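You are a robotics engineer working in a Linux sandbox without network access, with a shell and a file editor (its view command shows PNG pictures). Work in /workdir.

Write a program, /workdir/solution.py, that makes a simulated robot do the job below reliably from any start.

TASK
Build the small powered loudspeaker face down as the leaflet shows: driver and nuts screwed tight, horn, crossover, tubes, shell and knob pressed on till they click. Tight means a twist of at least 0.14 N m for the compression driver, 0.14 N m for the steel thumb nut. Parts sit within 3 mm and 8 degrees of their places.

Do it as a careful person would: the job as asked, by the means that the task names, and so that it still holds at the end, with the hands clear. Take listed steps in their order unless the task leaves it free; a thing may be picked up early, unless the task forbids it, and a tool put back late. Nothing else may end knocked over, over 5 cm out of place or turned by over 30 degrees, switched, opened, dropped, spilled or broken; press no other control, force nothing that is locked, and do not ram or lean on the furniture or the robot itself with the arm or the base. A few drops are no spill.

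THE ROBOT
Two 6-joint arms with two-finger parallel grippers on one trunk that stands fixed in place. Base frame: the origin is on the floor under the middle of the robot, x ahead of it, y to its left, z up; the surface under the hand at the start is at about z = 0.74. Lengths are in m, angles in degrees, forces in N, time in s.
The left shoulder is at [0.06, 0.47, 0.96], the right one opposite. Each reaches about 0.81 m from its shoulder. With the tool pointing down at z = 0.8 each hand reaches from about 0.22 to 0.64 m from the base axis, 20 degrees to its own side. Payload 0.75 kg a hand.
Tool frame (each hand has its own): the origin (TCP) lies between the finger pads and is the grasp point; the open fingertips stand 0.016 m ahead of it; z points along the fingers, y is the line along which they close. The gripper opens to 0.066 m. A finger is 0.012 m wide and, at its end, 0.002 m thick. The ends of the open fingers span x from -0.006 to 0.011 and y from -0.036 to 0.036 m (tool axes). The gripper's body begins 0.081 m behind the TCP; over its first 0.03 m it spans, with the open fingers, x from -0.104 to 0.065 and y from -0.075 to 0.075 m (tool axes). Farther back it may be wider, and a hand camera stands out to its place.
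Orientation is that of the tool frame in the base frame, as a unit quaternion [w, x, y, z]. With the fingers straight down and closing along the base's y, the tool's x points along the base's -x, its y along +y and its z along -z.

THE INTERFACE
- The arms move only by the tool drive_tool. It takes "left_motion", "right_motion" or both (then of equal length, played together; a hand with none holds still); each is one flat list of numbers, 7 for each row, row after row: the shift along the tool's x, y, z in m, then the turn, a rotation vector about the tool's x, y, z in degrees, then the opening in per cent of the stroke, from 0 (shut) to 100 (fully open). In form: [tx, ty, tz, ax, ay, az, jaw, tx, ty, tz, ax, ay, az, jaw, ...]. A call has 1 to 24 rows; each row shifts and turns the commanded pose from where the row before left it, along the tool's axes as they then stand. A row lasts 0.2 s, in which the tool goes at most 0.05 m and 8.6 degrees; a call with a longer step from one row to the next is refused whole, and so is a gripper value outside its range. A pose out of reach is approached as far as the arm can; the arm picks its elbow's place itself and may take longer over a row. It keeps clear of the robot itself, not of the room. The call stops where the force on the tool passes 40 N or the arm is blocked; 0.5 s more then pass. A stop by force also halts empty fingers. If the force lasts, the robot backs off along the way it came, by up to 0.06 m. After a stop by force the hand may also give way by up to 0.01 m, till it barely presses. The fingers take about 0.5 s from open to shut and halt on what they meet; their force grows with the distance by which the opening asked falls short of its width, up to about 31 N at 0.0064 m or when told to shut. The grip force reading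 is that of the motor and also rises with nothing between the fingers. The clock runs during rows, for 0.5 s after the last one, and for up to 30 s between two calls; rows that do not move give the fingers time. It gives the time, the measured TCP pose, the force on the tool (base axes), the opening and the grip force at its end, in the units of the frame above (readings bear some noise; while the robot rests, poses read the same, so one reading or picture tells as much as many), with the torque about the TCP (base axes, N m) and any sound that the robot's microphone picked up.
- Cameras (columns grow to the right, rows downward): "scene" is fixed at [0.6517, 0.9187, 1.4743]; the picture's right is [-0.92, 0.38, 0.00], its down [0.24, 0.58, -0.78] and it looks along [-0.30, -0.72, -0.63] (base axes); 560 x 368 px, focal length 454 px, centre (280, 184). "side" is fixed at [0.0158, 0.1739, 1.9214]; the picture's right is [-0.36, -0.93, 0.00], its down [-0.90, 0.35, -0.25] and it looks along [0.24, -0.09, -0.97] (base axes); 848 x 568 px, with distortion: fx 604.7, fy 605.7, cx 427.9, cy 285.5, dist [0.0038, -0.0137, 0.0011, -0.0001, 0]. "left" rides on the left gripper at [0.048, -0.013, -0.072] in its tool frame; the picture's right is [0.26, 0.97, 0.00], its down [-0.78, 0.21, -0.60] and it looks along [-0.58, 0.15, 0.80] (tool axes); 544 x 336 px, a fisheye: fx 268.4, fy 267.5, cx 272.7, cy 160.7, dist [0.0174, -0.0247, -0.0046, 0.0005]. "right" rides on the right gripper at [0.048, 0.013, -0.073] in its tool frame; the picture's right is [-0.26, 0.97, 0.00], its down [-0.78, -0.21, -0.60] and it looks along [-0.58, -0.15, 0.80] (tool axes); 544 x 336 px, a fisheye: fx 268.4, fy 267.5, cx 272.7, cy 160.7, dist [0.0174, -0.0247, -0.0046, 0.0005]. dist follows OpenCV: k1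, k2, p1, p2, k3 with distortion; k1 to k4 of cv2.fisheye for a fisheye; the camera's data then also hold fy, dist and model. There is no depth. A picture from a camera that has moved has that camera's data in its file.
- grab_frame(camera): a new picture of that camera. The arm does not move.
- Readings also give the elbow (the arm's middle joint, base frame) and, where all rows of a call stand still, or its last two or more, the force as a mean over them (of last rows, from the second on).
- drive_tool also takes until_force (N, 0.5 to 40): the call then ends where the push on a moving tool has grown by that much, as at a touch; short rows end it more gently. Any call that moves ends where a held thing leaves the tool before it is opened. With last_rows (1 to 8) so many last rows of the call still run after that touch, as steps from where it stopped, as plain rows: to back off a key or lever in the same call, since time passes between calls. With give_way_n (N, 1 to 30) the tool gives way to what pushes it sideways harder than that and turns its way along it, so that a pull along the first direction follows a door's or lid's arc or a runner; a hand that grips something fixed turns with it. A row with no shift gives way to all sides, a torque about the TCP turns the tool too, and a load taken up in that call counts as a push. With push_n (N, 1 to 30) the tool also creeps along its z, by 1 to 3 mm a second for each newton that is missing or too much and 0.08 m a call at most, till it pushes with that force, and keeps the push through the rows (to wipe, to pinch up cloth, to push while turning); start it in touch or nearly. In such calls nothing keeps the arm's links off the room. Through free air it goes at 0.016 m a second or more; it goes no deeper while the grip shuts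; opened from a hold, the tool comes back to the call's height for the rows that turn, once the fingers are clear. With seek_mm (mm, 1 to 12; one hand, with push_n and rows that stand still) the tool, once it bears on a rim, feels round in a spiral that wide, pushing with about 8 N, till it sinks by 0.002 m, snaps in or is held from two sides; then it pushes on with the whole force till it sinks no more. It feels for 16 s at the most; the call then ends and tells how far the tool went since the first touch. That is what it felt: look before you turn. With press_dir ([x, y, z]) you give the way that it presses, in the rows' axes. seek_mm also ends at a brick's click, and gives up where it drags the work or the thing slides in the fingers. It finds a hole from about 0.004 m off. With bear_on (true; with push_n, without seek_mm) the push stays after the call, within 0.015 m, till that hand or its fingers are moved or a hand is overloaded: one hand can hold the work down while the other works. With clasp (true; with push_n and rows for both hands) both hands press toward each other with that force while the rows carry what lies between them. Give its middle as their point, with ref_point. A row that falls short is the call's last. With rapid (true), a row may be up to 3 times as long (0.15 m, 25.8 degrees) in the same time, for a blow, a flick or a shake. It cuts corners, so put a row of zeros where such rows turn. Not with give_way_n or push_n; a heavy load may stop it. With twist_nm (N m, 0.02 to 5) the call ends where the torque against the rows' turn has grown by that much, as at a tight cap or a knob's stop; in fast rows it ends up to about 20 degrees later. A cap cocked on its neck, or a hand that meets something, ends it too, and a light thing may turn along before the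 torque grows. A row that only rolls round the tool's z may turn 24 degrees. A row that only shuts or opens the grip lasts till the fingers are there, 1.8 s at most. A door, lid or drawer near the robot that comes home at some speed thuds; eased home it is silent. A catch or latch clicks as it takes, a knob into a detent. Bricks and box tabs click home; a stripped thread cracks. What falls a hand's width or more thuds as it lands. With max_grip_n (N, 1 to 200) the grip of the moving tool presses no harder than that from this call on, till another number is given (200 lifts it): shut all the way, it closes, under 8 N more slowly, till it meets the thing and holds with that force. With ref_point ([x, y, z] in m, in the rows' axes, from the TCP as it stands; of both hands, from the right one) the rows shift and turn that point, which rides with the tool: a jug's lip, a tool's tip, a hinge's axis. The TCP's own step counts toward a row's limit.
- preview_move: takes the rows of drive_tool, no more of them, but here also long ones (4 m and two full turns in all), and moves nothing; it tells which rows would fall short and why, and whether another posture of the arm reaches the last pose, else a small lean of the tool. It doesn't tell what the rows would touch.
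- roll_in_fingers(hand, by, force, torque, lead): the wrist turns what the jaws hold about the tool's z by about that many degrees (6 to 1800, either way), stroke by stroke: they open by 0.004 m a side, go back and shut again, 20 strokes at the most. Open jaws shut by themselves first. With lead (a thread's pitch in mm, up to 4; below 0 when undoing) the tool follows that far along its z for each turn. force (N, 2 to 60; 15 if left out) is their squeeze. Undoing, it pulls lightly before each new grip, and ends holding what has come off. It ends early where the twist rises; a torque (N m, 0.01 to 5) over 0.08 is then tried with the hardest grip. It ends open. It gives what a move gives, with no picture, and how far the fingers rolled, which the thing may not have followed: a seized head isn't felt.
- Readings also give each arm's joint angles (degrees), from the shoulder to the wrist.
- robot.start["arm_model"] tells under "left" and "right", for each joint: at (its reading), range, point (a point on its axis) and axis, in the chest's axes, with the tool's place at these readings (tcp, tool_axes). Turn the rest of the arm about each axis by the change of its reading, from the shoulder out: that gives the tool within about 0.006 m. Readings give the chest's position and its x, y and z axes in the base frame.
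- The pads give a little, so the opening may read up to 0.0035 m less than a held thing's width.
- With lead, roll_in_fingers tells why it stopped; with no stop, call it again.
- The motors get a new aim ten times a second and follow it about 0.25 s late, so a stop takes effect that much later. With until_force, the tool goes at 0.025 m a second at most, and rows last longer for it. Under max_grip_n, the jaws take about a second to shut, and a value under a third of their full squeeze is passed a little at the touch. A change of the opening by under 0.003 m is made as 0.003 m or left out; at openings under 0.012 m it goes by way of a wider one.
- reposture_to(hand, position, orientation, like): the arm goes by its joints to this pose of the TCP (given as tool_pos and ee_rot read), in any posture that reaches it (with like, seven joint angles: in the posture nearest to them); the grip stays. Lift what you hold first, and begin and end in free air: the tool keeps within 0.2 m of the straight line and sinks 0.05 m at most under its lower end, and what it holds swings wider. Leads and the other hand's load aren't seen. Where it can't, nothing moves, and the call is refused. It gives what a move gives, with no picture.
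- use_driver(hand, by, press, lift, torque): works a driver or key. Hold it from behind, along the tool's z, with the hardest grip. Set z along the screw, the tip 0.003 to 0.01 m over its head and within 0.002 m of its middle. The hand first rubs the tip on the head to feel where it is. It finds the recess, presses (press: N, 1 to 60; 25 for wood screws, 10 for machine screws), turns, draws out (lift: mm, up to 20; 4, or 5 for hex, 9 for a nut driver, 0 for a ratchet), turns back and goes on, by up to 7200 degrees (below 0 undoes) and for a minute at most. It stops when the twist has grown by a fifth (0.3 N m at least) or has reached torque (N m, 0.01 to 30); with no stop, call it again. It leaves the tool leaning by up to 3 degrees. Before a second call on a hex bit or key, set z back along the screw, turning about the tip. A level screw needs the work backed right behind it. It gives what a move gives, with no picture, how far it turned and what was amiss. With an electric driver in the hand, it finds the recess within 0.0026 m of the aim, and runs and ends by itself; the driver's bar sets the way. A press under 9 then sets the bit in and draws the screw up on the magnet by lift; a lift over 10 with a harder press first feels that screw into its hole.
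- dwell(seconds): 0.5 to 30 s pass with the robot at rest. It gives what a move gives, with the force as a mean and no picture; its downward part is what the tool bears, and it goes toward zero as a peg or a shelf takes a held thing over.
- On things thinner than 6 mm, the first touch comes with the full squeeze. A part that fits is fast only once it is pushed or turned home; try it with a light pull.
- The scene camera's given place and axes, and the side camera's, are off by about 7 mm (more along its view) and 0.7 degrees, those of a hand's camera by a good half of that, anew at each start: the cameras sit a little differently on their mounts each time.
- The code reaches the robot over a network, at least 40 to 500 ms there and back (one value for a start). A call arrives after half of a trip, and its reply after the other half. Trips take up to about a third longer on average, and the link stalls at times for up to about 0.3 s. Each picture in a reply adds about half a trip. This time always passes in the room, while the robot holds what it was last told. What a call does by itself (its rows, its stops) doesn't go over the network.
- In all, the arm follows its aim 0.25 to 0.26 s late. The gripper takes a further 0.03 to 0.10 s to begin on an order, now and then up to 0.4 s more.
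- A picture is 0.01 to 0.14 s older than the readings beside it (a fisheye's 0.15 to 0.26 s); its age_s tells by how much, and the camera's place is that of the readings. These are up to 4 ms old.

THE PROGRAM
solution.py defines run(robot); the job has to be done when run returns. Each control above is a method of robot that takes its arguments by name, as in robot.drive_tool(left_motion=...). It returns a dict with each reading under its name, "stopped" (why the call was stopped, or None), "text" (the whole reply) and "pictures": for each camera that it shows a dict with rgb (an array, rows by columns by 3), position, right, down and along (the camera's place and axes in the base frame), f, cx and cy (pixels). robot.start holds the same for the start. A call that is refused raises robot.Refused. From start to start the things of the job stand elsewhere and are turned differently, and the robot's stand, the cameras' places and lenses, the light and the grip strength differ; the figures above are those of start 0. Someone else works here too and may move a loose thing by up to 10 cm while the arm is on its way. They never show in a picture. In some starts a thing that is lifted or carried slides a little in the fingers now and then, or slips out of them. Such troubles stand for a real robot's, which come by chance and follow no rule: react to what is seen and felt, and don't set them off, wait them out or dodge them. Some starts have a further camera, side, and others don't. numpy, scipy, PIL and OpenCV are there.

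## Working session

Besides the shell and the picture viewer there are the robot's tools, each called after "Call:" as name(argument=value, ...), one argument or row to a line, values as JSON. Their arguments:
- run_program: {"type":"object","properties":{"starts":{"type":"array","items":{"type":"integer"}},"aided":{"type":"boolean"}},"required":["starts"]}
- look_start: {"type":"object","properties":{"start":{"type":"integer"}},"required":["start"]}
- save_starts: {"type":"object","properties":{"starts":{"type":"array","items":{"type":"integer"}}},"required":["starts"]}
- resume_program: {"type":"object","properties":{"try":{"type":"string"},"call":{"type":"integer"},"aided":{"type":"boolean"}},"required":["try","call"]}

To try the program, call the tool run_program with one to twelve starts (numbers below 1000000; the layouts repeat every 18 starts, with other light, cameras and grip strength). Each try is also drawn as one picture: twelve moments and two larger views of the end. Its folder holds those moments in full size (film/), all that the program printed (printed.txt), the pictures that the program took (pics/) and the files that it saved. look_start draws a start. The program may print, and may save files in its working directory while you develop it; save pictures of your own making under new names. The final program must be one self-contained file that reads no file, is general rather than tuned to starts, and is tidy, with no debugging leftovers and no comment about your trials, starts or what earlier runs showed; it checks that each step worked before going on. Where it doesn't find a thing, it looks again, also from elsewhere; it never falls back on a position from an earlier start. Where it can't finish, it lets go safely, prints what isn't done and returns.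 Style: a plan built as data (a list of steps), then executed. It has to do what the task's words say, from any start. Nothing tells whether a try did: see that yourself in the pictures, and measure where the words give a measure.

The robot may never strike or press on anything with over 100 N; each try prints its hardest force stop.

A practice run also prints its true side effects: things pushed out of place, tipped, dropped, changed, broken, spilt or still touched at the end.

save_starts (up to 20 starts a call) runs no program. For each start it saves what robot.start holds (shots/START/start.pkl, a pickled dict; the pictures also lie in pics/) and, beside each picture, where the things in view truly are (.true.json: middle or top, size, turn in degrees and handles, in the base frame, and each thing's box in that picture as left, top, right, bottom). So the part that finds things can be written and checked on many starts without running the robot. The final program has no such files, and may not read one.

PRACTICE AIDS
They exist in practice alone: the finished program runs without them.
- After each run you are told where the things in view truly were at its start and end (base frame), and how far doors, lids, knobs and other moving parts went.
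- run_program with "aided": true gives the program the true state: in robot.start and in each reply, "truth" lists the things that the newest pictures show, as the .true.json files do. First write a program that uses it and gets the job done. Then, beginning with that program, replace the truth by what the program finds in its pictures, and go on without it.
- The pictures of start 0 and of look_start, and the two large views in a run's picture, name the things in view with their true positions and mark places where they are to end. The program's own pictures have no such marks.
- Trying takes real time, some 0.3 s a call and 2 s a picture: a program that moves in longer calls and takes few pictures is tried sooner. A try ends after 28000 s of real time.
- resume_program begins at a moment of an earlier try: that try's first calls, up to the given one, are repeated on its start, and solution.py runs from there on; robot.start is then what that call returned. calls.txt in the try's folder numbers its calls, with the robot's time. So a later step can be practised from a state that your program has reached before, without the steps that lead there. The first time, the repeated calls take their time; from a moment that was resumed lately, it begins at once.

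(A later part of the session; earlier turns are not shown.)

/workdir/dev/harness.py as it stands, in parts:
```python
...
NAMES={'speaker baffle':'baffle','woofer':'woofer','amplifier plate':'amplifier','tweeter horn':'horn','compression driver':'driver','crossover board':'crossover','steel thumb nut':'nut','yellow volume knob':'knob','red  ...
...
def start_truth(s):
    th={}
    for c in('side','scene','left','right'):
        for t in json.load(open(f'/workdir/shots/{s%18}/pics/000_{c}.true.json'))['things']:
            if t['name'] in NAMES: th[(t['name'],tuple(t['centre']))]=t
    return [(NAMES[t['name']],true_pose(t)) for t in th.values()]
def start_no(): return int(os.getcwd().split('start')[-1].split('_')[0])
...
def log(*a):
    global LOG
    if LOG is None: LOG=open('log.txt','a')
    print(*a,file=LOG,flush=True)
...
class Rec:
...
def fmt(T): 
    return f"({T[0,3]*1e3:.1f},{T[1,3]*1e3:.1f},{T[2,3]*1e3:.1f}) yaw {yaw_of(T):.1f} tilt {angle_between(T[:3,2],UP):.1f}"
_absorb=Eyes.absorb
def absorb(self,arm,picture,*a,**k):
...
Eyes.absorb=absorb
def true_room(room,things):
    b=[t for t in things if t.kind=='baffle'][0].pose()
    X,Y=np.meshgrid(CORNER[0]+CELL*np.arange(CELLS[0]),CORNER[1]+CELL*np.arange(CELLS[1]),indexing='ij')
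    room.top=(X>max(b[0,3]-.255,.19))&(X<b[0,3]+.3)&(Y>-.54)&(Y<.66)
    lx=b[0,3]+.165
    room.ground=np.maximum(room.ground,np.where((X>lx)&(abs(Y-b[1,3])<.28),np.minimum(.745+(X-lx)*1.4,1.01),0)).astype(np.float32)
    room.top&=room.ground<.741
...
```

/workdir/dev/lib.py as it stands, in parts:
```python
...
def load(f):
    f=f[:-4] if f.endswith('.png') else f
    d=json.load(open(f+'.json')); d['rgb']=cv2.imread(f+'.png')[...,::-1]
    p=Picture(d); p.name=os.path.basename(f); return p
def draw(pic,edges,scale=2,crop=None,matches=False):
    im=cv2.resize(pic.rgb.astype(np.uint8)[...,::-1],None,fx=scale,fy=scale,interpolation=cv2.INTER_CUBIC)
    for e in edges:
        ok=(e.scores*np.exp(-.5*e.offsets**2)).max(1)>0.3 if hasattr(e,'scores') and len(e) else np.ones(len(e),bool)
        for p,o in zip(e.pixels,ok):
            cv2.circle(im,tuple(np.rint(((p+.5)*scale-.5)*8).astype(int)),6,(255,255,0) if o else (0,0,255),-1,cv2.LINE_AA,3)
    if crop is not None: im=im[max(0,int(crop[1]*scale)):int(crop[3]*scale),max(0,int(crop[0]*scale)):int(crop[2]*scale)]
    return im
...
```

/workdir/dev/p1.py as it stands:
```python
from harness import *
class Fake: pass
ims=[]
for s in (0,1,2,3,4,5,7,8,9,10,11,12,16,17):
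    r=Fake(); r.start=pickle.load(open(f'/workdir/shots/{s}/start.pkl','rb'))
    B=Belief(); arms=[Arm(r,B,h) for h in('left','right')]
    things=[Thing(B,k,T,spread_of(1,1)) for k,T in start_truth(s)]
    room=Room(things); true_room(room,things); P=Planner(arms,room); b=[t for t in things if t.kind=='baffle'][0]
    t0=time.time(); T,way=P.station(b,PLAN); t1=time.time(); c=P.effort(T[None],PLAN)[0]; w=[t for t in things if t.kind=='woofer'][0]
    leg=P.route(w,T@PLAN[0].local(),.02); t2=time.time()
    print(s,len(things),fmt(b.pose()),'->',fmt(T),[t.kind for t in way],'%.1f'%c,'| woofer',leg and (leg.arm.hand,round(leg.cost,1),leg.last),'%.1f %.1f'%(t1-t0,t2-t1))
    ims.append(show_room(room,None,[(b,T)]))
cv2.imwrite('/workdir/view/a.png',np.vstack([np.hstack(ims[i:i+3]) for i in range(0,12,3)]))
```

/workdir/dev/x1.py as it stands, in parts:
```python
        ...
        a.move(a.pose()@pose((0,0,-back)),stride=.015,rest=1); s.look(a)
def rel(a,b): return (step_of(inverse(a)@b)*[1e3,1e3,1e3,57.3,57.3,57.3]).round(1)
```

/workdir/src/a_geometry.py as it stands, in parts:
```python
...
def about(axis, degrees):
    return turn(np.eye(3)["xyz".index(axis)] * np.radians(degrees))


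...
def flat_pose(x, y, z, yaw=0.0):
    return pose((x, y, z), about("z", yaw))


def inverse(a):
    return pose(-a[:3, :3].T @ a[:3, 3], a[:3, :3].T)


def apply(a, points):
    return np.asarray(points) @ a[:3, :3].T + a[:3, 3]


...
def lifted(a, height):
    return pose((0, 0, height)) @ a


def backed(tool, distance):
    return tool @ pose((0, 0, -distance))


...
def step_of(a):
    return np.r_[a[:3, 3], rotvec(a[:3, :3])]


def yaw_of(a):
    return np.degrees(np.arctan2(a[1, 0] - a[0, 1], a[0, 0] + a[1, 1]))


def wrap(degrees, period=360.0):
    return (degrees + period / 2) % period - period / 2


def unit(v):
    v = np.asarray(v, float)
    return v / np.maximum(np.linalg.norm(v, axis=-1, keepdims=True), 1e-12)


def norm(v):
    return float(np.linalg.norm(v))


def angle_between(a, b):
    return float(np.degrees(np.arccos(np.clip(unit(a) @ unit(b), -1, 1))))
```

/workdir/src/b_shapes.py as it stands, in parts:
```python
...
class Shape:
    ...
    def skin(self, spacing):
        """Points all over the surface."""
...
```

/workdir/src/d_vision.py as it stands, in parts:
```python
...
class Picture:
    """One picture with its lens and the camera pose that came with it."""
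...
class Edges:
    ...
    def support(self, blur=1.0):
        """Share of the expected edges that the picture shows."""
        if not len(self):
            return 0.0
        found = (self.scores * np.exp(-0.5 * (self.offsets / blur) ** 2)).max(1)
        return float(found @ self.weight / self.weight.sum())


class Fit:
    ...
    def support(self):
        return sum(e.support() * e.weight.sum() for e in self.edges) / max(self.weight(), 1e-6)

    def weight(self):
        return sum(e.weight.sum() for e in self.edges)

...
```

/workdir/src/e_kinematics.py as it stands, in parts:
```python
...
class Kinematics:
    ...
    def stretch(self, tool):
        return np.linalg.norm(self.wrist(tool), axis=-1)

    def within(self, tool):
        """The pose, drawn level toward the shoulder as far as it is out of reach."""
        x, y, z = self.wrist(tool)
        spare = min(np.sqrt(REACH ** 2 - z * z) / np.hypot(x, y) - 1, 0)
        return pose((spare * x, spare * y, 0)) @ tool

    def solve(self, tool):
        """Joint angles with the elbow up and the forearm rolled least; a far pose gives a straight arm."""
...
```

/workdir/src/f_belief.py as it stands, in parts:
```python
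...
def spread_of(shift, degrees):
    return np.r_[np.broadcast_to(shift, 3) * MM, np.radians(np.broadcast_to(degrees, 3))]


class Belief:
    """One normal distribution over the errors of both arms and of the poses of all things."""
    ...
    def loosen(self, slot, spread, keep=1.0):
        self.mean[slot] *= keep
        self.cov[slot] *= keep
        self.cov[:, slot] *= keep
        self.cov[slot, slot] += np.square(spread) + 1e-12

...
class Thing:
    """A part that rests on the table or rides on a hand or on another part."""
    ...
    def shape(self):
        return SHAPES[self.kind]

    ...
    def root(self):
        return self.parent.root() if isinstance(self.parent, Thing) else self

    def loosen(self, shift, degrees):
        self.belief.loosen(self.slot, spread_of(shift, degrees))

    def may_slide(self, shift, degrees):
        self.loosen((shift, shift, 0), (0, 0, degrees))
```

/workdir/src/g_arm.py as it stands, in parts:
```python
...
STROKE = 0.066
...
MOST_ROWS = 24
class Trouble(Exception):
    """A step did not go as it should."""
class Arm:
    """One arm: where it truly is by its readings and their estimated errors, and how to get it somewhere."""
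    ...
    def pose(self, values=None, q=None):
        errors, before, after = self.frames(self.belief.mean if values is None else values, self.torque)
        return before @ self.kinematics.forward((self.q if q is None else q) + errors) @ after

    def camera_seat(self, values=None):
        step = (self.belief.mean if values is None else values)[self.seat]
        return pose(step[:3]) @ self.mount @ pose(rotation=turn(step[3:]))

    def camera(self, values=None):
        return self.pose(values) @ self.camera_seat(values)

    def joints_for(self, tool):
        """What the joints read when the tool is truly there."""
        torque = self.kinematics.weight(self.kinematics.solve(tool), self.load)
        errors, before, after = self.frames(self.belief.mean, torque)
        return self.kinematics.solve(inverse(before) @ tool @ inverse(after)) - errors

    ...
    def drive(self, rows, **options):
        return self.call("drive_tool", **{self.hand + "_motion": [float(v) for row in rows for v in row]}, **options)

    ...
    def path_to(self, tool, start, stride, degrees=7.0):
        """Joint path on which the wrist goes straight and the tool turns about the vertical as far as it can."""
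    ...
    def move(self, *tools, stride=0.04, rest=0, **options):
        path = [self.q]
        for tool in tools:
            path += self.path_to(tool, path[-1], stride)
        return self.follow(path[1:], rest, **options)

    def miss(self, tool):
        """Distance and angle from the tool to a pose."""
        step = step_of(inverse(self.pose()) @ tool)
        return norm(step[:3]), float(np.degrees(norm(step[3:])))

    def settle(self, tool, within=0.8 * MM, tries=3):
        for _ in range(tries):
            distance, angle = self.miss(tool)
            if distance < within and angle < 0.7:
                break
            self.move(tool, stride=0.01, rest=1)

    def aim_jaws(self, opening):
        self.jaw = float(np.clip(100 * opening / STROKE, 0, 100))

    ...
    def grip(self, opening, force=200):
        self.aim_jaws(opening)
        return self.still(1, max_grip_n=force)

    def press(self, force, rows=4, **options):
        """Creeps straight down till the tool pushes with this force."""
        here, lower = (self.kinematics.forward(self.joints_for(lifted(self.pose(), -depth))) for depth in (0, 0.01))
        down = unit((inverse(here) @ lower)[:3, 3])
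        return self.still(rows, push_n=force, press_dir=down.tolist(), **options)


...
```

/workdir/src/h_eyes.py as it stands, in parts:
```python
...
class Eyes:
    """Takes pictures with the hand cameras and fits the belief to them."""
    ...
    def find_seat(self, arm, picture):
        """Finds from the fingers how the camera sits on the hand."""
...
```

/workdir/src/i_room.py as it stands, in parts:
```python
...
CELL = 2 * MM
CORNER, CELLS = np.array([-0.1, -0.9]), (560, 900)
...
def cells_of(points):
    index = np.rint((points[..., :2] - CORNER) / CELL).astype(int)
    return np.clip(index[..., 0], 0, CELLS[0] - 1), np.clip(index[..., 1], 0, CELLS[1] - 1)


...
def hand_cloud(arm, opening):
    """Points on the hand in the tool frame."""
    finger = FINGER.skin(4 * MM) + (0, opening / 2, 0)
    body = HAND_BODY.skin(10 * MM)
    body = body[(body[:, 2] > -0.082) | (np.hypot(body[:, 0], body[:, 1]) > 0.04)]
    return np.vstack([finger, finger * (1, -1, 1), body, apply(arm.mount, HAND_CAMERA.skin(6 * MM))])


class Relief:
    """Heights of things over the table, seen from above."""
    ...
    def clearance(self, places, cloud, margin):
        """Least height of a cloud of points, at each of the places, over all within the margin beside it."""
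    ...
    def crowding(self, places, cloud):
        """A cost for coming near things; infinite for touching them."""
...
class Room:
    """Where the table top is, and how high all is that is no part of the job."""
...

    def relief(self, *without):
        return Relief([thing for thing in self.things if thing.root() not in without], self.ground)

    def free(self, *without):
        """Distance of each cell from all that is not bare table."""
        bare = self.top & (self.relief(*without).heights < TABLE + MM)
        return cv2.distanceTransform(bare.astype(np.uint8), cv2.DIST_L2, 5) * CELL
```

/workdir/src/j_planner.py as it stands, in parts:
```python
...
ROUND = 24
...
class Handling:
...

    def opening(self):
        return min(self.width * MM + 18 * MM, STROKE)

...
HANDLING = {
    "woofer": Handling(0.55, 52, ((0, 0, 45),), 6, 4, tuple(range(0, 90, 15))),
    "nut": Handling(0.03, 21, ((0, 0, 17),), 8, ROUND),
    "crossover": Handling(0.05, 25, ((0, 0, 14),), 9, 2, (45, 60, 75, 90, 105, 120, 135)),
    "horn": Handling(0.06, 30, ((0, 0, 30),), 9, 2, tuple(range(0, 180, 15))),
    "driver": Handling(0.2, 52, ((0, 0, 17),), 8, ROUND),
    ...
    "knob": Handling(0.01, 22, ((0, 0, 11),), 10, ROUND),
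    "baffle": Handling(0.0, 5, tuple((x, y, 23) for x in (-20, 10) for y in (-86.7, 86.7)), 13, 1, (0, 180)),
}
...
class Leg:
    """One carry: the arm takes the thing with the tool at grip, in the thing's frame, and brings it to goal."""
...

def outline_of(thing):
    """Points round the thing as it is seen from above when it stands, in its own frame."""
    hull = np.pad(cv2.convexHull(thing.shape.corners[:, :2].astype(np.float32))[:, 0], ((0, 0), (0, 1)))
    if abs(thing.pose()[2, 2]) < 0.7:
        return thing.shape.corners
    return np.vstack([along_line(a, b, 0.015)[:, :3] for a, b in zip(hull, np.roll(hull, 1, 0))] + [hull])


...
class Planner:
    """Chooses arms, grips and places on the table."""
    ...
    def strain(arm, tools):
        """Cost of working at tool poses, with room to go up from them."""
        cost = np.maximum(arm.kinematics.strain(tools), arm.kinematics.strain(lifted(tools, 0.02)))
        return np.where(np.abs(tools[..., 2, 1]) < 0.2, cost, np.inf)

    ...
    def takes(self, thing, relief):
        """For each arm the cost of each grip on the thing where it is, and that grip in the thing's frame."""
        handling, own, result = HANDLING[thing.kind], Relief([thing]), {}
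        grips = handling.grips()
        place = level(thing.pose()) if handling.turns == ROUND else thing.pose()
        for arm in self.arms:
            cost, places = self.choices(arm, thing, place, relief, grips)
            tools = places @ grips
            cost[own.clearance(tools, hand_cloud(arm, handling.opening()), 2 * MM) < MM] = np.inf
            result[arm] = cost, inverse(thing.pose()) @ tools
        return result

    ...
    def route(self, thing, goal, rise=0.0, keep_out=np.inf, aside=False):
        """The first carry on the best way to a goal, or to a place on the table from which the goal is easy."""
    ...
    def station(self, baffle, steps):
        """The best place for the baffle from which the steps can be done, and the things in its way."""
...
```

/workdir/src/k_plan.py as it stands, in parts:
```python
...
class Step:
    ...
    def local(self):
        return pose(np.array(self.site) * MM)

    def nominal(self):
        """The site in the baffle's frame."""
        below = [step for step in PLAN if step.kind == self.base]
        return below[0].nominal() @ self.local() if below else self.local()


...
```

```bash
cd /workdir; cat >> src/j_planner.py <<'E'

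    def viewpoint(self, arm, point, distance, unlike=()):
        """A tool pose from which the camera sees a point from about this distance, and not along the given lines."""
        seat = arm.camera_seat()
        sight = seat[:3, :3] @ unit((0, -0.22, 1))
        turns = [about("z", azimuth) @ about("y", tilt) @ DOWN for azimuth in range(0, 360, 15) for tilt in range(-40, 41, 10)]
        tools = np.array([pose(point - r @ (seat[:3, 3] + distance * sight), r) for r in turns])
        lines = tools[:, :3, :3] @ sight
        cost = arm.kinematics.strain(tools) + 8 * (lines[:, 2] + 1)
        cost += np.degrees(np.abs(arm.kinematics.solve(tools) - arm.q)).max(1) / 60
        for line in unlike:
            cost += 6 * np.exp(-np.square(np.linalg.norm(lines - line, axis=1) / 0.4))
        able = np.flatnonzero(np.isfinite(cost))
        cost[able[self.room.relief().clearance(tools[able], hand_cloud(arm, STROKE), 20 * MM) < 0.02]] = np.inf
        return tools[np.argmin(cost)], cost.min()

    def stroke(self, thing):
        """The arm that can roll furthest round an upright thing, the yaw at which it begins, and how far it gets."""
        handling, relief, best = HANDLING[thing.kind], self.room.relief(but=thing), (None, 0.0, 0.0)
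        yaws = np.arange(0, 360, 10.0)
        tools = np.array([upright_grip(thing, yaw) for yaw in yaws])
        for arm in self.arms:
            order = np.argsort(arm.kinematics.solve(tools)[:, 5])
            free = np.isfinite(arm.kinematics.strain(lifted(tools, 0.012)))
            free &= relief.crowding(tools, hand_cloud(arm, handling.opening(12 * MM))) < 3
            for is_free, run in itertools.groupby(order, key=lambda i: free[i]):
                run = list(run)
                span = 10.0 * (len(run) - 1) - arm.kinematics.stretch(tools[0])
                if is_free and span > best[2]:
                    best = arm, yaws[run[0]], span
        return best
E
python3 - <<'E'
def sub(f,a,b,n=1):
    s=open(f).read(); assert a in s,(f,a); open(f,'w').write(s.replace(a,b,n))
f='src/j_planner.py'
sub(f,'''    def opening(self):
        return min(self.width * MM + 18 * MM, STROKE)''','''    def opening(self, spare=18 * MM):
        return min(self.width * MM + spare, STROKE)''')
sub(f,'''def outline_of(thing):''','''def upright_grip(thing, yaw):
    handling = HANDLING[thing.kind]
    point = apply(thing.pose(), np.array(handling.points[0]) * MM)
    return backed(pose(point, about("z", yaw) @ DOWN), handling.depth * MM)


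def outline_of(thing):''')
sub('src/i_room.py','''    def relief(self, *without):
        return Relief([thing for thing in self.things if thing.root() not in without], self.ground)

    def free(self, *without):''','''    def relief(self, but=None):
        return Relief([thing for thing in self.things if but not in (thing, thing.root())], self.ground)

    def free(self, but=None):''')
sub('src/i_room.py','self.relief(*without)','self.relief(but)')
E
cat > src/l_worker.py <<'E'
# ---------------------------------------------------------------- working

ON_TABLE = spread_of((2, 2, 0.2), (0.1, 0.1, 2))
SEATED = spread_of((0.3, 0.3, 0.3), (0.2, 0.2, 0.3))


class Worker:
    """Carries out the steps with both arms."""

    def __init__(self, robot):
        self.belief, self.things, self.fitted = Belief(), [], {}
        self.arms = [Arm(robot, self.belief, hand) for hand in ("left", "right")]
        self.eyes, self.room = Eyes(robot, self.belief, self.things), Room(self.things)
        self.planner = Planner(self.arms, self.room)

    def part(self, kind):
        return next(thing for thing in self.things if thing.kind == kind)

    # ---- getting about

    def park(self, arm):
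        side = np.sign(arm.kinematics.shoulder[1])
        home = pose(arm.kinematics.shoulder + (0.27, -0.03 * side, 0.05), DOWN)
        if arm.miss(home)[0] > 0.06:
            self.fly(arm, home)

    def travel(self, arm, tool):
        for other in self.arms:
            if other is not arm:
                self.park(other)
        self.fly(arm, tool)

    def fly(self, arm, tool):
        """Goes up, over and down to a pose, as low as the things on the way allow."""
        cloud, relief = hand_cloud(arm, max(arm.opening, arm.jaw / 100 * STROKE)), self.room.relief(arm.held)
        if arm.held:
            cloud = np.vstack([cloud, apply(arm.held.local(), arm.held.shape.skin(10 * MM))])
        ends = arm.pose(), tool
        for height in min(end[2, 3] for end in ends) + np.arange(0, 0.36, 0.015):
            above = [arm.kinematics.within(lifted(end, max(height - end[2, 3], 0))) for end in ends]
            start = arm.joints_for(above[0])
            way = [arm.pose(q=q) for q in (start, *arm.path_to(above[1], start, 0.02))]
            if relief.clearance(way, cloud, 20 * MM).min() > 18 * MM:
                corners = [corner for corner, end in zip(above, ends) if corner[2, 3] > end[2, 3] + 2 * MM]
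                return self.go(arm, *corners, tool)
        raise Trouble("there is no free way for the hand")

    def go(self, arm, *tools, stride=0.04):
        reply = arm.move(*tools, stride=stride, rest=1)
        if reply["stopped"]:
            raise Trouble(f"the arm was stopped: {reply['stopped']}")

    def look(self, arm):
        return self.eyes.look(arm)

    def view(self, point, distance, arms=None, unlike=()):
        """Looks at a point with the arm that is best placed for it; gives the line of sight."""
        options = [(*self.planner.viewpoint(arm, point, distance, unlike), arm) for arm in arms or self.arms]
        tool, cost, arm = min(options, key=lambda option: option[1])
        if np.isfinite(cost):
            arm.aim_jaws(STROKE)
            self.travel(arm, tool)
            self.look(arm)
        return unit(point - arm.camera()[:3, 3])

    # ---- taking and leaving

    def reach_for(self, arm, grip_of, opening):
        """Brings the open fingers round a thing, looking on the way."""
        arm.aim_jaws(opening)
        self.travel(arm, backed(grip_of(), 0.07))
        self.look(arm)
        self.go(arm, backed(grip_of(), 0.03), stride=0.02)
        self.look(arm)
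        self.go(arm, backed(grip_of(), 0.012), grip_of(), stride=0.012)
        arm.settle(grip_of(), 1.5 * MM, 2)

    def take(self, leg):
        arm, thing, handling = leg.arm, leg.thing, HANDLING[leg.thing.kind]
        self.reach_for(arm, lambda: thing.pose() @ leg.grip, handling.opening())
        arm.grip(0)
        if abs(arm.opening - handling.width * MM) > 6 * MM:
            raise Trouble(f"the fingers did not close on the {thing.kind}")
        pad = np.array([2.5, 0, handling.depth]) * MM
        anchor = inverse(leg.grip)
        anchor[:3, 3] += (apply(inverse(arm.pose()) @ thing.pose() @ leg.grip, pad) - pad) * (1, 0, 1)
        thing.put(arm, anchor, spread_of((1, 0.5, 1), (1.2, 1.5, 1.2)), pad)
        arm.held, arm.load = thing, handling.mass

    def lift(self, arm):
        self.go(arm, arm.kinematics.within(lifted(arm.pose(), 0.03)), stride=0.015)
        self.look(arm)

    def hover(self, arm, goal, height):
        return lifted(goal, height) @ inverse(arm.held.local())

    def let_go(self, arm, parent, anchor, spread):
        thing, arm.held, arm.load = arm.held, None, 0.0
        thing.put(parent, anchor, spread)
        arm.grip(HANDLING[thing.kind].opening(12 * MM))

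    def withdraw(self, arm):
        self.go(arm, arm.kinematics.within(backed(arm.pose(), 0.045)), stride=0.015)
        return self.look(arm)

    def lay(self, arm, goal):
        self.travel(arm, self.hover(arm, goal, 0.03))
        self.look(arm)
        self.go(arm, self.hover(arm, goal, 4 * MM), stride=0.012)
        arm.press(2)
        place = arm.held.pose()
        self.let_go(arm, None, pose((*place[:2, 3], goal[2, 3]), goal[:3, :3]), ON_TABLE)
        self.withdraw(arm)

    def carry(self, leg):
        self.take(leg)
        self.lift(leg.arm)
        if not leg.last:
            self.lay(leg.arm, leg.goal)

    # ---- the baffle's place

    def restation(self, steps):
        baffle = self.part("baffle")
        goal, in_way = self.planner.station(baffle, steps)
        if goal is None:
            raise Trouble("there is no place for the baffle within reach")
        swept = np.ones(CELLS, np.uint8)
        corners = np.vstack([apply(place, outline_of(baffle)) for place in (baffle.pose(), goal)])
        cv2.fillConvexPoly(swept, cv2.convexHull(np.stack(cells_of(corners)[::-1], 1).astype(np.int32)), 0)
        keep_out = cv2.distanceTransform(swept, cv2.DIST_L2, 5) * CELL - 0.015
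        for thing in in_way:
            step = next((s for s in steps if s.kind == thing.kind), steps[0])
            leg = self.planner.route(thing, goal @ step.nominal(), keep_out=keep_out, aside=True)
            if leg is None:
                raise Trouble(f"the {thing.kind} can't be put out of the baffle's way")
            self.carry(leg)
        self.drag(baffle, goal)

    def drag(self, baffle, goal):
        relief = self.room.relief(baffle)
        legs = self.planner.legs(baffle, self.planner.takes(baffle, relief), goal, relief)
        leg = min(legs, key=lambda option: option.cost, default=None)
        if leg is None:
            raise Trouble("the baffle is out of reach")
        arm = leg.arm
        self.take(leg)
        self.go(arm, goal @ leg.grip, stride=0.008)
        place = baffle.pose()
        self.let_go(arm, None, flat_pose(*place[:2, 3], TABLE, yaw_of(place)), spread_of((6, 6, 0.2), (0.1, 0.1, 4)))
        self.withdraw(arm)

    # ---- joining

    def align(self, arm, goal_of, rise):
        """Brings the held part just over its site."""
        self.travel(arm, self.hover(arm, goal_of(), rise + 0.03))
        self.look(arm)
        for attempt in range(3):
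            self.go(arm, self.hover(arm, goal_of(), rise + 0.012), stride=0.012)
            self.look(arm)
            self.go(arm, self.hover(arm, goal_of(), rise + 0.003), stride=0.006)
            self.look(arm)
            if norm((arm.held.pose() - goal_of())[:2, 3]) < (1.3 + 0.5 * attempt) * MM:
                break

    def seat(self, arm, step, site):
        base, thing = self.part(step.base), arm.held
        self.align(arm, lambda: base.pose() @ site, step.rise * MM)
        arm.press(step.push or 6, 3, seek_mm=4)
        base.root().may_slide(2.5, 1)
        thing.loosen(1, 1.5)
        self.look(arm)
        self.let_go(arm, base, lifted(site, step.thread * MM), spread_of((1, 1, 2), (1.5, 1.5, 1)))
        self.withdraw(arm)

    def screw(self, step, thing):
        arm, yaw, span = self.planner.stroke(thing)
        if span < 50:
            raise Trouble(f"the hand has no room to turn the {thing.kind}")
        opening = HANDLING[thing.kind].opening(12 * MM)
        self.reach_for(arm, lambda: upright_grip(thing, yaw), opening)
        for _ in range(int(10 * 360 / span)):
            arm.grip(0, 12)
            reply, rolled = arm.roll(span, 20, twist_nm=0.1)
            thing.anchor = lifted(thing.anchor, -rolled / 360 * MM)
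            if reply["stopped"]:
                break
            arm.grip(opening)
            arm.roll(-rolled, 23)
            thing.root().may_slide(1, 0.5)
            thing.loosen((0, 0, 0.5), 0)
            self.look(arm)
            arm.settle(upright_grip(thing, yaw), MM, 2)
        return arm

    def fit(self, step, steps):
        base = self.part(step.base)
        for _ in range(4):
            loose = [thing for thing in self.things if thing.kind == step.kind and not thing.parent]
            legs = [self.planner.route(thing, base.pose() @ step.local(), step.rise * MM) for thing in loose]
            leg = min(filter(None, legs), key=lambda option: option.cost, default=None)
            if leg is None:
                raise Trouble(f"there is no way to bring the {step.kind}")
            site = inverse(base.pose()) @ leg.goal
            self.carry(leg)
            if leg.last:
                self.seat(leg.arm, step, site)
                self.fitted[step] = leg.thing
                return leg.thing
E
python3 - <<'E'
def sub(f,a,b,n=1):
    s=open(f).read(); assert a in s,(f,a); open(f,'w').write(s.replace(a,b,n))
sub('/workdir/src/g_arm.py','''    def press(self, force''','''    def roll(self, degrees, pace, **options):
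        """Turns the last joint alone, by pace degrees a row; gives the reply and how far it went."""
        count, before = min(int(abs(degrees) / pace) + 1, MOST_ROWS), self.q[5]
        reply = self.drive([[0] * 5 + [np.clip(degrees / count, -pace, pace), self.jaw]] * count, **options)
        return reply, float(np.degrees(self.q[5] - before))

    def press(self, force''')
sub('/workdir/src/j_planner.py','''cost[own.clearance(tools, hand_cloud(arm, handling.opening()), 2 * MM) < MM] = np.inf''','''cost[own.clearance(tools, hand_cloud(arm, handling.opening()), 2 * MM) < 0.4 * MM] = np.inf''')
sub('/workdir/src/j_planner.py','''((x, y, 23) for x in (-20, 10) for y in (-86.7, 86.7)), 13,''','''((x, y, 23.5) for x in (-20, 10) for y in (-86.7, 86.7)), 14,''')
s=open('/workdir/dev/harness.py').read()
a=s.index('_absorb=Eyes.absorb'); b=s.index('def true_room')
s=s[:a]+s[b:]+'''
def rel(a,b): return (step_of(inverse(a)@b)*[1e3,1e3,1e3,57.3,57.3,57.3]).round(1)
def versus(robot,t):
    """estimate minus truth: x,y,z(foot),yaw, true tilt"""
    c=[u for u in getattr(robot,'truth',[]) if NAMES.get(u['name'])==t.kind]
    if not c: return ''
    T=t.pose(); P=apply(T,t.shape.corners); mid=apply(T,(t.shape.corners.min(0)+t.shape.corners.max(0))/2)
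    u=min(c,key=lambda u:norm(mid-u['centre'])); d=(mid-u['centre'])*1e3; h=HANDLING[t.kind]
    return f"[{d[0]:.0f},{d[1]:.0f},{d[2]:.0f}"+(f",{wrap(yaw_of(T)-u['yaw'],360/h.turns):.0f}d" if h.turns<ROUND else '')+(f" tilt {angle_between(T[:3,2],UP):.0f}/{u['tilt']}" if u['tilt'] not in(0,90) or t.parent is not None and not isinstance(t.parent,Thing) else '')+']'
_absorb=Eyes.absorb
def absorb(self,arm,picture,*a,**k):
    t=time.process_time(); r=_absorb(self,arm,picture,*a,**k); n=getattr(self.robot,'n',0)
    os.makedirs('fit',exist_ok=True); cv2.imwrite(f'fit/{n:04d}_{arm.hand}.jpg',draw(picture,r.values()),[cv2.IMWRITE_JPEG_QUALITY,85])
    pickle.dump((arm.hand,arm.camera(),arm.pose(),arm.opening,[(u.kind,u.pose(),u is arm.held,u.parent is not None) for u in self.things],getattr(self.robot,'truth',[])),open(f'fit/{n:04d}.pkl','wb'))
    log(f"  #{n} look {arm.hand} {time.process_time()-t:.1f}s",' '.join(f'{t.kind[:4]}:{e.support():.2f}/{e.weight.sum():.0f}{versus(self.robot,t)}' for t,e in r.items()))
    return r
Eyes.absorb=absorb
def brief(v):
    if isinstance(v,Leg): return f'Leg({v.arm.hand} {v.thing.kind} tilt {angle_between(-(v.thing.pose()@v.grip)[:3,2],UP):.0f} from {fmt(v.thing.pose())} to {fmt(v.goal)} cost {v.cost:.1f} last={v.last})'
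    if isinstance(v,Arm): return v.hand
    if isinstance(v,Thing): return v.kind
    if isinstance(v,Step): return v.name
    if isinstance(v,np.ndarray) and v.shape==(4,4): return fmt(v)
    if isinstance(v,(float,int,str)): return str(v)
    return '_'
def trace(cls,*names):
    for name in names:
        def wrapped(self,*a,_f=getattr(cls,name),_n=name,**k):
            log(f'{_n}',' '.join(brief(v) for v in a)); return _f(self,*a,**k)
        setattr(cls,name,wrapped)
trace(Worker,'carry','lay','drag','seat','screw','fit','restation')
_let=Worker.let_go
def let_go(self,arm,parent,anchor,spread):
    log('let_go: held vs anchor',rel((parent.pose() if parent else np.eye(4))@anchor,arm.held.pose())); return _let(self,arm,parent,anchor,spread)
Worker.let_go=let_go
def holders(w): return (w.eyes,*w.arms)
def save(w,tag=''):
    r=w.eyes.robot; w.n=r.n
    for o in holders(w): o.robot=None
    for a in w.arms: a.reply={k:v for k,v in a.reply.items() if k!='pictures'}
    pickle.dump(w,open(f'cp{r.n}.pkl','wb')); log('CHECKPOINT',r.n,tag)
    for o in holders(w): o.robot=r
def restore(robot,f):
    w=pickle.load(open(f,'rb')); r=Rec(robot,w.n)
    for o in holders(w): o.robot=r
    return w
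def aided(robot):
    r=Rec(robot); w=Worker(r)
    for k,T in start_truth(start_no()): w.things.append(Thing(w.belief,k,T,spread_of((1,1,.2),(.1,.1,1))))
    true_room(w.room,w.things)
    for a in w.arms:
        p=Picture(robot.start['pictures'][a.hand]); w.eyes.find_seat(a,p); w.eyes.absorb(a,p)
    for a in w.arms:
        lines=[]
        for pt,d in(((.42,.15),.3),((.42,.4),.3),((.42,.1),.25)):
            lines.append(w.view(np.array([pt[0],pt[1]*(1 if a.hand=='left' else -1),.74]),d,[a],lines))
    return w
'''
open('/workdir/dev/harness.py','w').write(s)
E
cat > solution.py <<'E'
import sys; sys.path.insert(0,'/workdir/dev')
from harness import *
import traceback
def run(robot):
    try:
        w=aided(robot); save(w,'calibrated')
        w.restation(PLAN); save(w,'station')
        b=w.part('baffle'); w.view(b.pose()[:3,3],.22)
        for i,step in enumerate(PLAN[:2]):
            t=w.fit(step,PLAN[i:]); save(w,step.name)
            if step.twist:
                arm=w.screw(step,t); save(w,step.name+' run down')
    except Exception:
        log(traceback.format_exc()); print(traceback.format_exc()[-500:])
E
cat > dev/last.sh <<'E'
# usage: last.sh [start] [width] -> log of the newest run (of that start)
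cd /workdir/runs; d=$(ls -d *start${1}*/ | sort | tail -1); echo $d; cut -c1-${2:-300} $d/log.txt
E
```

```text
(no output)
```

Call:
run_program(
  starts=[1,2],
  aided=true,
)

```text
start 1: the program ran to its end; ended at 570 s after 324 calls; force stops 0; side effects: none; picture: runs/013_start1/film.png
truly, at the start (base frame, m): speaker baffle middle [0.44, 0.03, 0.759], turned -90.0 degrees; woofer middle [0.509, -0.199, 0.768], turned -97.0 degrees; amplifier plate middle [0.556, -0.378, 0.756], turned -14.0 degrees; tweeter horn middle [0.366, -0.191, 0.762], turned -158.0 degrees; compression driver middle [0.297, -0.333, 0.754], turned -109.0 degrees; crossover board middle [0.283, -0.468, 0.75], turned -180.0 degrees; red port tube middle [0.26, -0.208, 0.753], turned -155.0 degrees; red port tube middle [0.231, -0.045, 0.753], turned 16.0 degrees; rear shell middle [0.439, 0.389, 0.795], turned 110.0 degrees; steel thumb nut middle [0.279, 0.116, 0.751], turned 172.0 degrees; steel thumb nut middle [0.274, -0.134, 0.751], turned -17.0 degrees; steel thumb nut middle [0.303, -0.08, 0.751], turned 109.0 degrees; steel thumb nut middle [0.369, -0.297, 0.751], turned -109.0 degrees; yellow volume knob middle [0.215, -0.399, 0.748], turned 170.0 degrees; leaflet middle [0.716, 0.031, 0.873], turned -93.0 degrees
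truly, at the end (base frame, m): speaker baffle middle [0.44, 0.027, 0.759], turned -86.0 degrees; woofer middle [0.439, 0.094, 0.796], turned -175.0 degrees; amplifier plate middle [0.556, -0.378, 0.756], turned -14.0 degrees; tweeter horn middle [0.366, -0.191, 0.762], turned -158.0 degrees; compression driver middle [0.297, -0.333, 0.754], turned -109.0 degrees; crossover board middle [0.283, -0.468, 0.75], turned -180.0 degrees; red port tube middle [0.26, -0.208, 0.753], turned -155.0 degrees; red port tube middle [0.231, -0.045, 0.753], turned 16.0 degrees; rear shell middle [0.439, 0.389, 0.795], turned 110.0 degrees; steel thumb nut middle [0.372, 0.115, 0.769], turned 133.0 degrees; steel thumb nut middle [0.274, -0.134, 0.751], turned -17.0 degrees; steel thumb nut middle [0.303, -0.08, 0.751], turned 109.0 degrees; steel thumb nut middle [0.369, -0.297, 0.751], turned -109.0 degrees; yellow volume knob middle [0.215, -0.399, 0.748], turned 170.0 degrees; leaflet middle [0.716, 0.031, 0.873], turned -93.0 degrees
truly, parts that move: bench power supply volts knob turns from 0 (shut) to 270 (open) degrees: 0 at the start, 0 to 0 on the way, 0 at the end

start 2: the program ran to its end; ended at 36 s after 14 calls; force stops 0; side effects: none; picture: runs/013_start2/film.png
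truly, at the start (base frame, m): speaker baffle middle [0.5, 0.069, 0.759], turned -91.0 degrees; woofer middle [0.55, -0.16, 0.768], turned -87.0 degrees; amplifier plate middle [0.635, -0.361, 0.756], turned -168.0 degrees; tweeter horn middle [0.387, -0.139, 0.762], turned -86.0 degrees; compression driver middle [0.371, -0.297, 0.754], turned -139.0 degrees; crossover board middle [0.401, -0.423, 0.75], turned -99.0 degrees; red port tube middle [0.247, 0.205, 0.753], turned 17.0 degrees; red port tube middle [0.306, 0.065, 0.753], turned -73.0 degrees; rear shell middle [0.517, 0.45, 0.795], turned -180.0 degrees; steel thumb nut middle [0.296, -0.006, 0.751], turned -39.0 degrees; steel thumb nut middle [0.33, 0.241, 0.751], turned -101.0 degrees; steel thumb nut middle [0.454, 0.302, 0.751], turned -29.0 degrees; steel thumb nut middle [0.329, 0.342, 0.751], turned 172.0 degrees; yellow volume knob middle [0.369, 0.071, 0.748], turned -51.0 degrees
truly, at the end (base frame, m): speaker baffle middle [0.5, 0.069, 0.759], turned -91.0 degrees; woofer middle [0.55, -0.16, 0.768], turned -87.0 degrees; amplifier plate middle [0.635, -0.361, 0.756], turned -168.0 degrees; tweeter horn middle [0.387, -0.139, 0.762], turned -86.0 degrees; compression driver middle [0.371, -0.297, 0.754], turned -139.0 degrees; crossover board middle [0.401, -0.423, 0.75], turned -99.0 degrees; red port tube middle [0.247, 0.205, 0.753], turned 17.0 degrees; red port tube middle [0.306, 0.065, 0.753], turned -73.0 degrees; rear shell middle [0.517, 0.45, 0.795], turned -180.0 degrees; steel thumb nut middle [0.296, -0.006, 0.751], turned -39.0 degrees; steel thumb nut middle [0.33, 0.241, 0.751], turned -101.0 degrees; steel thumb nut middle [0.454, 0.302, 0.751], turned -29.0 degrees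; steel thumb nut middle [0.329, 0.342, 0.751], turned 172.0 degrees; yellow volume knob middle [0.369, 0.071, 0.748], turned -51.0 degrees
all last):
  File "solution.py", line 7, in run
    w.restation(PLAN); save(w,'station')
    ~~~~~~~~~~~^^^^^^
  File "/workdir/dev/harness.py", line 87, in wrapped
    log(f'{_n}',' '.join(brief(v) for v in a)); return _f(self,*a,**k)
                                                       ~~^^^^^^^^^^^^^
  File "/workdir/src/l_worker.py", line 136, in restation
    raise Trouble(f"the {thing.kind} can't be put out of the baffle's way")
lib.Trouble: the tube can't be put out of the baffle's way
```

```bash
cd /workdir; bash dev/last.sh 1 260 | grep -v "drive_tool" | head -70; bash dev/last.sh 2 260 | grep -v drive_tool | head -14
```

```text
013_start1/
  #0 look left 0.3s shel:0.84/264[-0,1,-0,0d] baff:0.82/517[-0,-1,0,0d] woof:0.88/33[-0,0,-0,-0d] horn:0.79/101[0,-0,1,-0d]
  #0 look right 0.3s baff:0.73/493[-0,-1,0,0d] shel:0.27/7[-0,1,-0,0d] ampl:0.74/146[-0,0,7,-1d] woof:0.79/169[-0,-0,-0,-0d] horn:0.64/79[-0,-0,0,-0d] cros:0.78/107[0,-0,-0,0d]
  #3 look left 0.1s shel:0.87/237[-0,1,-0,0d] baff:0.84/393[-0,-1,0,-0d] woof:0.63/28[-0,-0,-0,-0d]
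  #5 look left 0.1s shel:0.55/512[-0,1,-0,0d] baff:0.75/86[-0,-1,0,0d] nut:0.80/17[-0,0,0]
  #8 look left 0.2s shel:0.73/131[-0,2,-0,0d] baff:0.77/950[-0,-1,0,0d] woof:0.80/30[-0,-0,-0,-0d] nut:0.91/25[0,-0,0]
  #11 look right 0.2s baff:0.71/792[-0,-1,0,0d] shel:0.92/73[0,2,-0,0d] ampl:0.72/143[-0,-0,6,-1d] woof:0.82/214[-0,-0,-0,-0d] horn:0.73/141[-0,-0,0,-0d] tube:0.69/15[-0,-0,-0] nut:0.70/21[-0,-0,0]
  #13 look right 0.1s ampl:0.76/111[0,-0,6,-1d] woof:0.83/184[-1,-0,-0,-0d] cros:0.79/182[0,-0,0,0d] driv:0.82/26[0,-0,-0] knob:0.44/21[0,0,0]
  #15 look right 0.3s baff:0.76/1250[-0,-0,0,0d] shel:0.99/13[0,2,0,0d] woof:0.83/196[-0,-0,-0,-0d] ampl:0.82/162[0,-0,6,-1d] horn:0.75/207[-0,-0,0,0d] nut:0.66/14[-0,-0,-0] nut:0.86/31[-0,0,0]
CHECKPOINT 15 calibrated
restation _
drag baffle (415.8,29.6,740.1) yaw -80.0 tilt 0.0
  #18 look left 0.3s baff:0.82/592[-0,-0,0,0d] woof:0.77/40[-0,-0,-0,-0d] ampl:0.73/39[0,-0,6,-1d] horn:0.88/138[-0,-0,0,0d] tube:0.47/22[0,0,-0]
  #20 look left 0.2s baff:0.77/680[-0,-0,0,-0d] woof:0.73/39[-0,-0,-0,-0d] horn:0.87/122[-0,-0,0,0d]
let_go: held vs anchor [0.  0.  0.3 0.  0.4 0. ]
  #27 look left 0.4s baff:0.72/648[0,-1,0,0d] woof:0.75/40[-0,-0,-0,-0d] ampl:0.70/16[0,-0,6,-1d] horn:0.86/106[-0,-0,0,0d] tube:0.39/65[0,-0,-0]
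CHECKPOINT 27 station
  #29 look left 0.2s baff:0.83/856[0,-0,0,0d] woof:0.75/218[-0,-0,-0,-0d] horn:0.86/127[-0,-0,0,0d] tube:0.42/40[0,-0,-0]
fit woofer _
carry Leg(right woofer tilt 32 from (508.7,-199.2,739.9) yaw -97.3 tilt 0.0 to (404.0,96.6,760.0) yaw -170.7 tilt 0.0 cost 3.0 last=True)
  #33 look right 0.2s baff:0.71/931[0,-0,0,0d] woof:0.68/437[-0,-0,-0,-0d] horn:0.87/94[-0,-0,0,-0d] driv:0.28/10[0,-0,-0] tube:0.61/37[-0,-1,-0] nut:0.83/29[-0,-0,0]
  #35 look right 0.2s woof:0.65/522[-0,-0,-0,-0d] baff:0.72/785[0,-0,0,0d] horn:0.92/75[-0,-0,0,-0d] tube:0.67/42[-0,-1,-0] nut:0.34/8[-0,-0,0]
  #39 look right 0.3s woof:0.63/525[0,-0,-0,-0d tilt 1/1] baff:0.73/545[0,-0,0,0d] horn:0.87/122[-0,-0,0,-0d] tube:0.62/57[-0,-1,-0]
seat right woofer (-68.0,0.0,20.0) yaw -90.0 tilt 0.0
  #41 look right 0.3s woof:0.59/523[-1,0,-0,-0d tilt 0/0] baff:0.75/99[0,-0,0,0d] shel:0.91/200[0,2,-0,0d]
  #43 look right 0.2s woof:0.59/522[-0,-0,1,0d tilt 0/0] baff:0.73/102[0,-0,0,0d] shel:0.93/169[0,2,-0,0d]
  #45 look right 0.2s woof:0.60/522[-1,-0,-0,0d tilt 0/0] baff:0.76/129[0,-0,0,0d] shel:0.93/181[0,2,-0,0d]
  #47 look right 0.4s woof:0.53/504[-2,-0,-1,-1d tilt 5/5] baff:0.71/216[-0,-1,0,1d] shel:0.95/188[0,2,-0,0d]
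let_go: held vs anchor [-1.5 -3.3 10.6 -5.  -1.3 -4.7]
  #50 look right 0.7s baff:0.54/309[1,-1,0,1d] woof:0.16/492[-3,-2,-12,3d tilt 0/5] shel:0.82/246[0,2,-0,0d]
CHECKPOINT 50 woofer
fit first woofer nut _
carry Leg(left nut tilt 0 from (278.8,116.5,740.0) yaw 172.0 tilt 0.0 to (346.7,140.4,763.6) yaw -80.5 tilt 0.0 cost 0.0 last=True)
  #54 look left 0.1s baff:0.67/207[0,-0,0,0d] woof:0.41/26[-2,-1,-12,3d tilt 0/5] horn:0.89/19[-0,-0,1,-0d] nut:0.75/33[-1,-0,0] tube:0.42/21[-0,-1,-0] nut:0.91/26[-0,-0,-0] nut:0.87/26[-0,-0,0]
  #56 look left 0.1s baff:0.65/206[0,-0,0,0d] woof:0.25/30[-2,-1,-13,3d tilt 0/5] nut:0.85/48[-1,-0,0] nut:0.89/32[-0,-0,-0] nut:0.36/25[-0,-0,0]
  #60 look left 0.2s nut:0.88/61[-0,-1,0 tilt 0/0] baff:0.71/198[0,-1,0,0d] woof:0.25/31[-2,-1,-13,3d tilt 1/5] tube:0.42/8[-0,-1,-0] nut:0.89/32[-0,-0,-0] nut:0.79/26[-0,-0,0]
seat left first woofer nut (-118.0,-50.0,23.5) yaw 0.0 tilt 0.0
  #62 look left 0.4s nut:0.81/60[-0,-0,-1 tilt 0/0] shel:0.51/73[0,3,-0,0d] baff:0.74/595[-0,-1,0,0d] woof:0.16/241[-3,-1,-13,3d tilt 1/5]
  #64 look left 0.4s nut:0.84/59[-1,-0,0 tilt 0/0] shel:0.59/56[0,3,-0,0d] baff:0.77/741[-0,-1,0,0d] woof:0.18/376[-3,-1,-13,3d tilt 1/5]
  #66 look left 0.3s nut:0.80/57[-1,-1,-1 tilt 0/1] shel:0.61/46[0,3,-0,0d] baff:0.76/714[-0,-1,0,0d] woof:0.15/282[-3,-1,-13,3d tilt 1/5]
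  #68 look left 0.8s nut:0.70/57[-0,-0,-0 tilt 1/2] shel:0.59/55[0,3,-0,0d] baff:0.76/826[-0,-0,0,0d] woof:0.18/360[-4,-0,-13,3d tilt 1/5]
let_go: held vs anchor [ 1.8 -9.1 12.8 -0.3  0.8 -0.7]
  #71 look left 0.3s shel:0.81/113[0,2,0,0d] baff:0.73/789[1,0,0,1d] woof:0.18/385[-3,-0,-13,3d tilt 1/5] nut:0.25/38[15,17,10] horn:0.48/11[-0,-0,1,-0d]
CHECKPOINT 71 first woofer nut
screw first woofer nut nut
  #73 look left 0.6s shel:0.82/286[0,2,0,0d] baff:0.63/344[0,0,0,1d] woof:0.21/283[-3,0,-13,3d tilt 1/5] nut:0.08/26[15,17,10]
  #75 look left 0.7s baff:0.55/208[0,0,0,1d] woof:0.17/309[-3,0,-13,3d tilt 1/5] nut:0.20/47[15,17,10] shel:0.82/230[0,2,0,0d]
  #83 look left 0.8s baff:0.62/291[0,-0,-0,-0d] woof:0.21/279[-4,0,-8,0d tilt 1/7] nut:0.19/68[15,17,11 tilt 0/77] shel:0.87/145[0,2,0,0d]
  #90 look left 0.8s baff:0.57/319[-0,-1,-0,-0d] woof:0.26/255[-3,0,-8,0d tilt 1/7] nut:0.21/71[17,20,11 tilt 0/76] shel:0.89/151[0,2,0,0d]
  #97 look left 0.8s baff:0.61/301[-0,-1,-0,-0d] woof:0.23/274[-3,0,-8,0d tilt 1/7] nut:0.17/69[16,20,11 tilt 0/76] shel:0.89/137[1,2,0,0d]
  #104 look left 0.8s baff:0.61/302[-0,-1,-0,-0d] woof:0.23/268[-3,0,-8,0d tilt 1/7] nut:0.16/70[16,20,11 tilt 0/76] shel:0.89/150[1,2,0,0d]
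  #110 look left 0.9s baff:0.59/300[-0,-1,-0,-0d] woof:0.23/271[-3,0,-8,0d tilt 1/7] nut:0.17/69[17,20,10 tilt 0/76] shel:0.89/166[1,2,0,0d]
  #117 look left 0.6s baff:0.59/300[-0,-1,-0,-0d] woof:0.22/281[-3,0,-8,0d tilt 1/7] nut:0.18/70[16,20,10 tilt 0/76] shel:0.88/149[1,2,0,0d]
  #124 look left 0.7s baff:0.62/299[-1,-1,-0,-0d] woof:0.22/281[-3,0,-8,0d tilt 1/7] nut:0.16/71[16,20,10 tilt 0/76] shel:0.88/144[1,2,0,0d]
  #131 look left 0.7s baff:0.59/303[-0,-1,-0,-0d] woof:0.25/259[-3,0,-8,0d tilt 1/7] nut:0.21/69[16,20,10 tilt 0/76] shel:0.89/165[1,2,0,0d]
  #138 look left 0.7s baff:0.62/300[-0,-0,-0,-0d] woof:0.22/273[-3,1,-8,0d tilt 1/7] nut:0.17/69[16,21,9 tilt 0/76] shel:0.90/139[1,2,0,0d]
  #145 look left 0.8s baff:0.60/311[-4,-1,-0,-0d] woof:0.28/223[-7,0,-8,0d tilt 1/7] nut:0.22/71[14,23,8 tilt 0/82] shel:0.89/152[1,2,0,0d]
  #152 look left 0.7s baff:0.43/288[-13,1,-0,2d] woof:0.16/280[-19,2,-8,2d tilt 1/7] nut:0.13/69[2,22,8 tilt 0/79] shel:0.95/118[1,2,0,0d]
  #159 look left 0.8s baff:0.29/458[-16,2,-0,3d] woof:0.11/193[-23,1,-8,3d tilt 1/7] nut:0.22/72[-9,21,9 tilt 0/77] shel:0.90/146[1,2,0,0d]
  #166 look left 0.9s baff:0.15/303[-21,2,-0,4d] woof:0.16/267[-30,2,-9,4d tilt 1/8] nut:0.26/70[-20,22,9 tilt 0/77] shel:0.90/122[1,2,0,0d]
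  #173 look left 0.8s baff:0.11/299[-23,2,-0,5d] woof:0.17/250[-31,2,-9,5d tilt 1/8] nut:0.25/70[-21,22,8 tilt 0/77] shel:0.84/134[1,2,0,0d]
  #180 look left 0.8s baff:0.09/323[-23,2,-0,5d] woof:0.19/246[-31,2,-9,5d tilt 1/8] nut:0.28/71[-21,22,8 tilt 0/77] shel:0.90/129[1,2,0,0d]
  #186 look left 0.8s baff:0.39/304[-23,2,-0,5d] woof:0.13/246[-31,2,-9,5d tilt 1/8] nut:0.19/71[-21,22,8 tilt 0/77] shel:0.89/127[1,2,0,0d]
  #191 look left 0.7s baff:0.18/295[-23,2,-0,5d] woof:0.15/232[-31,2,-9,5d tilt 1/8] nut:0.30/70[-21,22,7 tilt 0/77] shel:0.88/128[1,2,0,0d]
  #198 look left 0.8s baff:0.10/314[-23,2,-0,5d] woof:0.13/224[-31,2,-9,5d tilt 1/8] nut:0.32/71[-21,22,7 tilt 0/77] shel:0.90/125[1,2,0,0d]
  #205 look left 0.8s baff:0.18/310[-23,2,-0,5d] woof:0.13/235[-31,2,-9,5d tilt 1/8] nut:0.31/71[-21,22,7 tilt 0/77] shel:0.91/123[1,2,0,0d]
  #212 look left 0.8s baff:0.16/314[-23,2,-0,5d] woof:0.13/236[-31,2,-9,5d tilt 1/8] nut:0.32/70[-21,22,7 tilt 0/77] shel:0.91/123[1,2,0,0d]
  #219 look left 0.8s baff:0.40/315[-23,2,-0,5d] woof:0.14/244[-31,2,-9,5d tilt 1/8] nut:0.20/71[-21,22,6 tilt 0/77] shel:0.90/122[1,2,0,0d]
  #226 look left 0.8s baff:0.23/314[-23,2,-0,5d] woof:0.14/235[-31,2,-9,5d tilt 1/8] nut:0.19/70[-21,22,6 tilt 0/77] shel:0.90/124[1,2,0,0d]
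  #232 look left 0.8s baff:0.41/299[-23,2,-0,5d] woof:0.16/246[-31,2,-9,5d tilt 1/8] nut:0.21/71[-21,22,6 tilt 0/77] shel:0.88/130[1,2,0,0d]
013_start2/
  #0 look left 0.3s shel:0.75/564[-0,-1,-0,1d] baff:0.72/284[0,0,0,0d] nut:0.75/16[-0,0,0]
  #0 look right 0.3s baff:0.72/504[0,0,-0,0d] shel:0.89/37[-0,-1,0,1d] woof:0.83/154[0,-0,0,0d] horn:0.76/126[-0,0,0,-0d]
  #3 look left 0.2s shel:0.77/215[-0,0,0,1d] baff:0.71/707[-0,-0,0,0d] woof:0.80/147[-0,-1,0,0d] tube:0.95/57[0,0,-0] knob:0.62/7[0,-0,1]
  #5 look left 0.1s shel:0.79/595[-0,1,0,0d] nut:0.94/16[-0,1,0] nut:0.75/20[-1,-0,0]
  #7 look left 0.3s baff:0.81/810[0,-0,0,0d] shel:0.74/116[0,1,0,0d] woof:0.68/128[0,-0,0,0d] horn:0.85/29[-0,0,0,-0d] tube:0.94/27[0,0,-0] tube:0.76/72[-1,-0,-0] knob:0.77/29[-0,-0,0] nut:0.91/24[-0,-0,0]
  #10 look right 0.2s baff:0.71/812[0,-0,0,0d] shel:0.82/37[0,1,0,0d] ampl:0.74/156[0,-0,6,-0d] woof:0.86/142[-0,-0,0,0d] horn:0.80/152[-0,0,0,-0d] tube:0.92/9[0,0,-0]
  #12 look right 0.1s ampl:0.72/35[1,-0,7,-0d] woof:0.86/133[-0,-0,-0,0d] cros:0.88/174[-0,1,-0,-0d] driv:0.76/31[0,0,0]
  #14 look right 0.3s baff:0.77/816[0,-0,0,0d] woof:0.83/138[0,-0,-0,0d] horn:0.82/216[0,-0,1,0d] ampl:0.83/90[1,-0,7,0d] driv:0.80/64[0,0,-0] tube:0.82/64[0,0,-0] nut:0.72/30[-0,-0,0] knob:0.79/8[-0,-0,0]
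CHECKPOINT 14 calibrated
restation _
Traceback (most recent call last):
  File "solution.py", line 7, in run
    w.restation(PLAN); save(w,'station')
```

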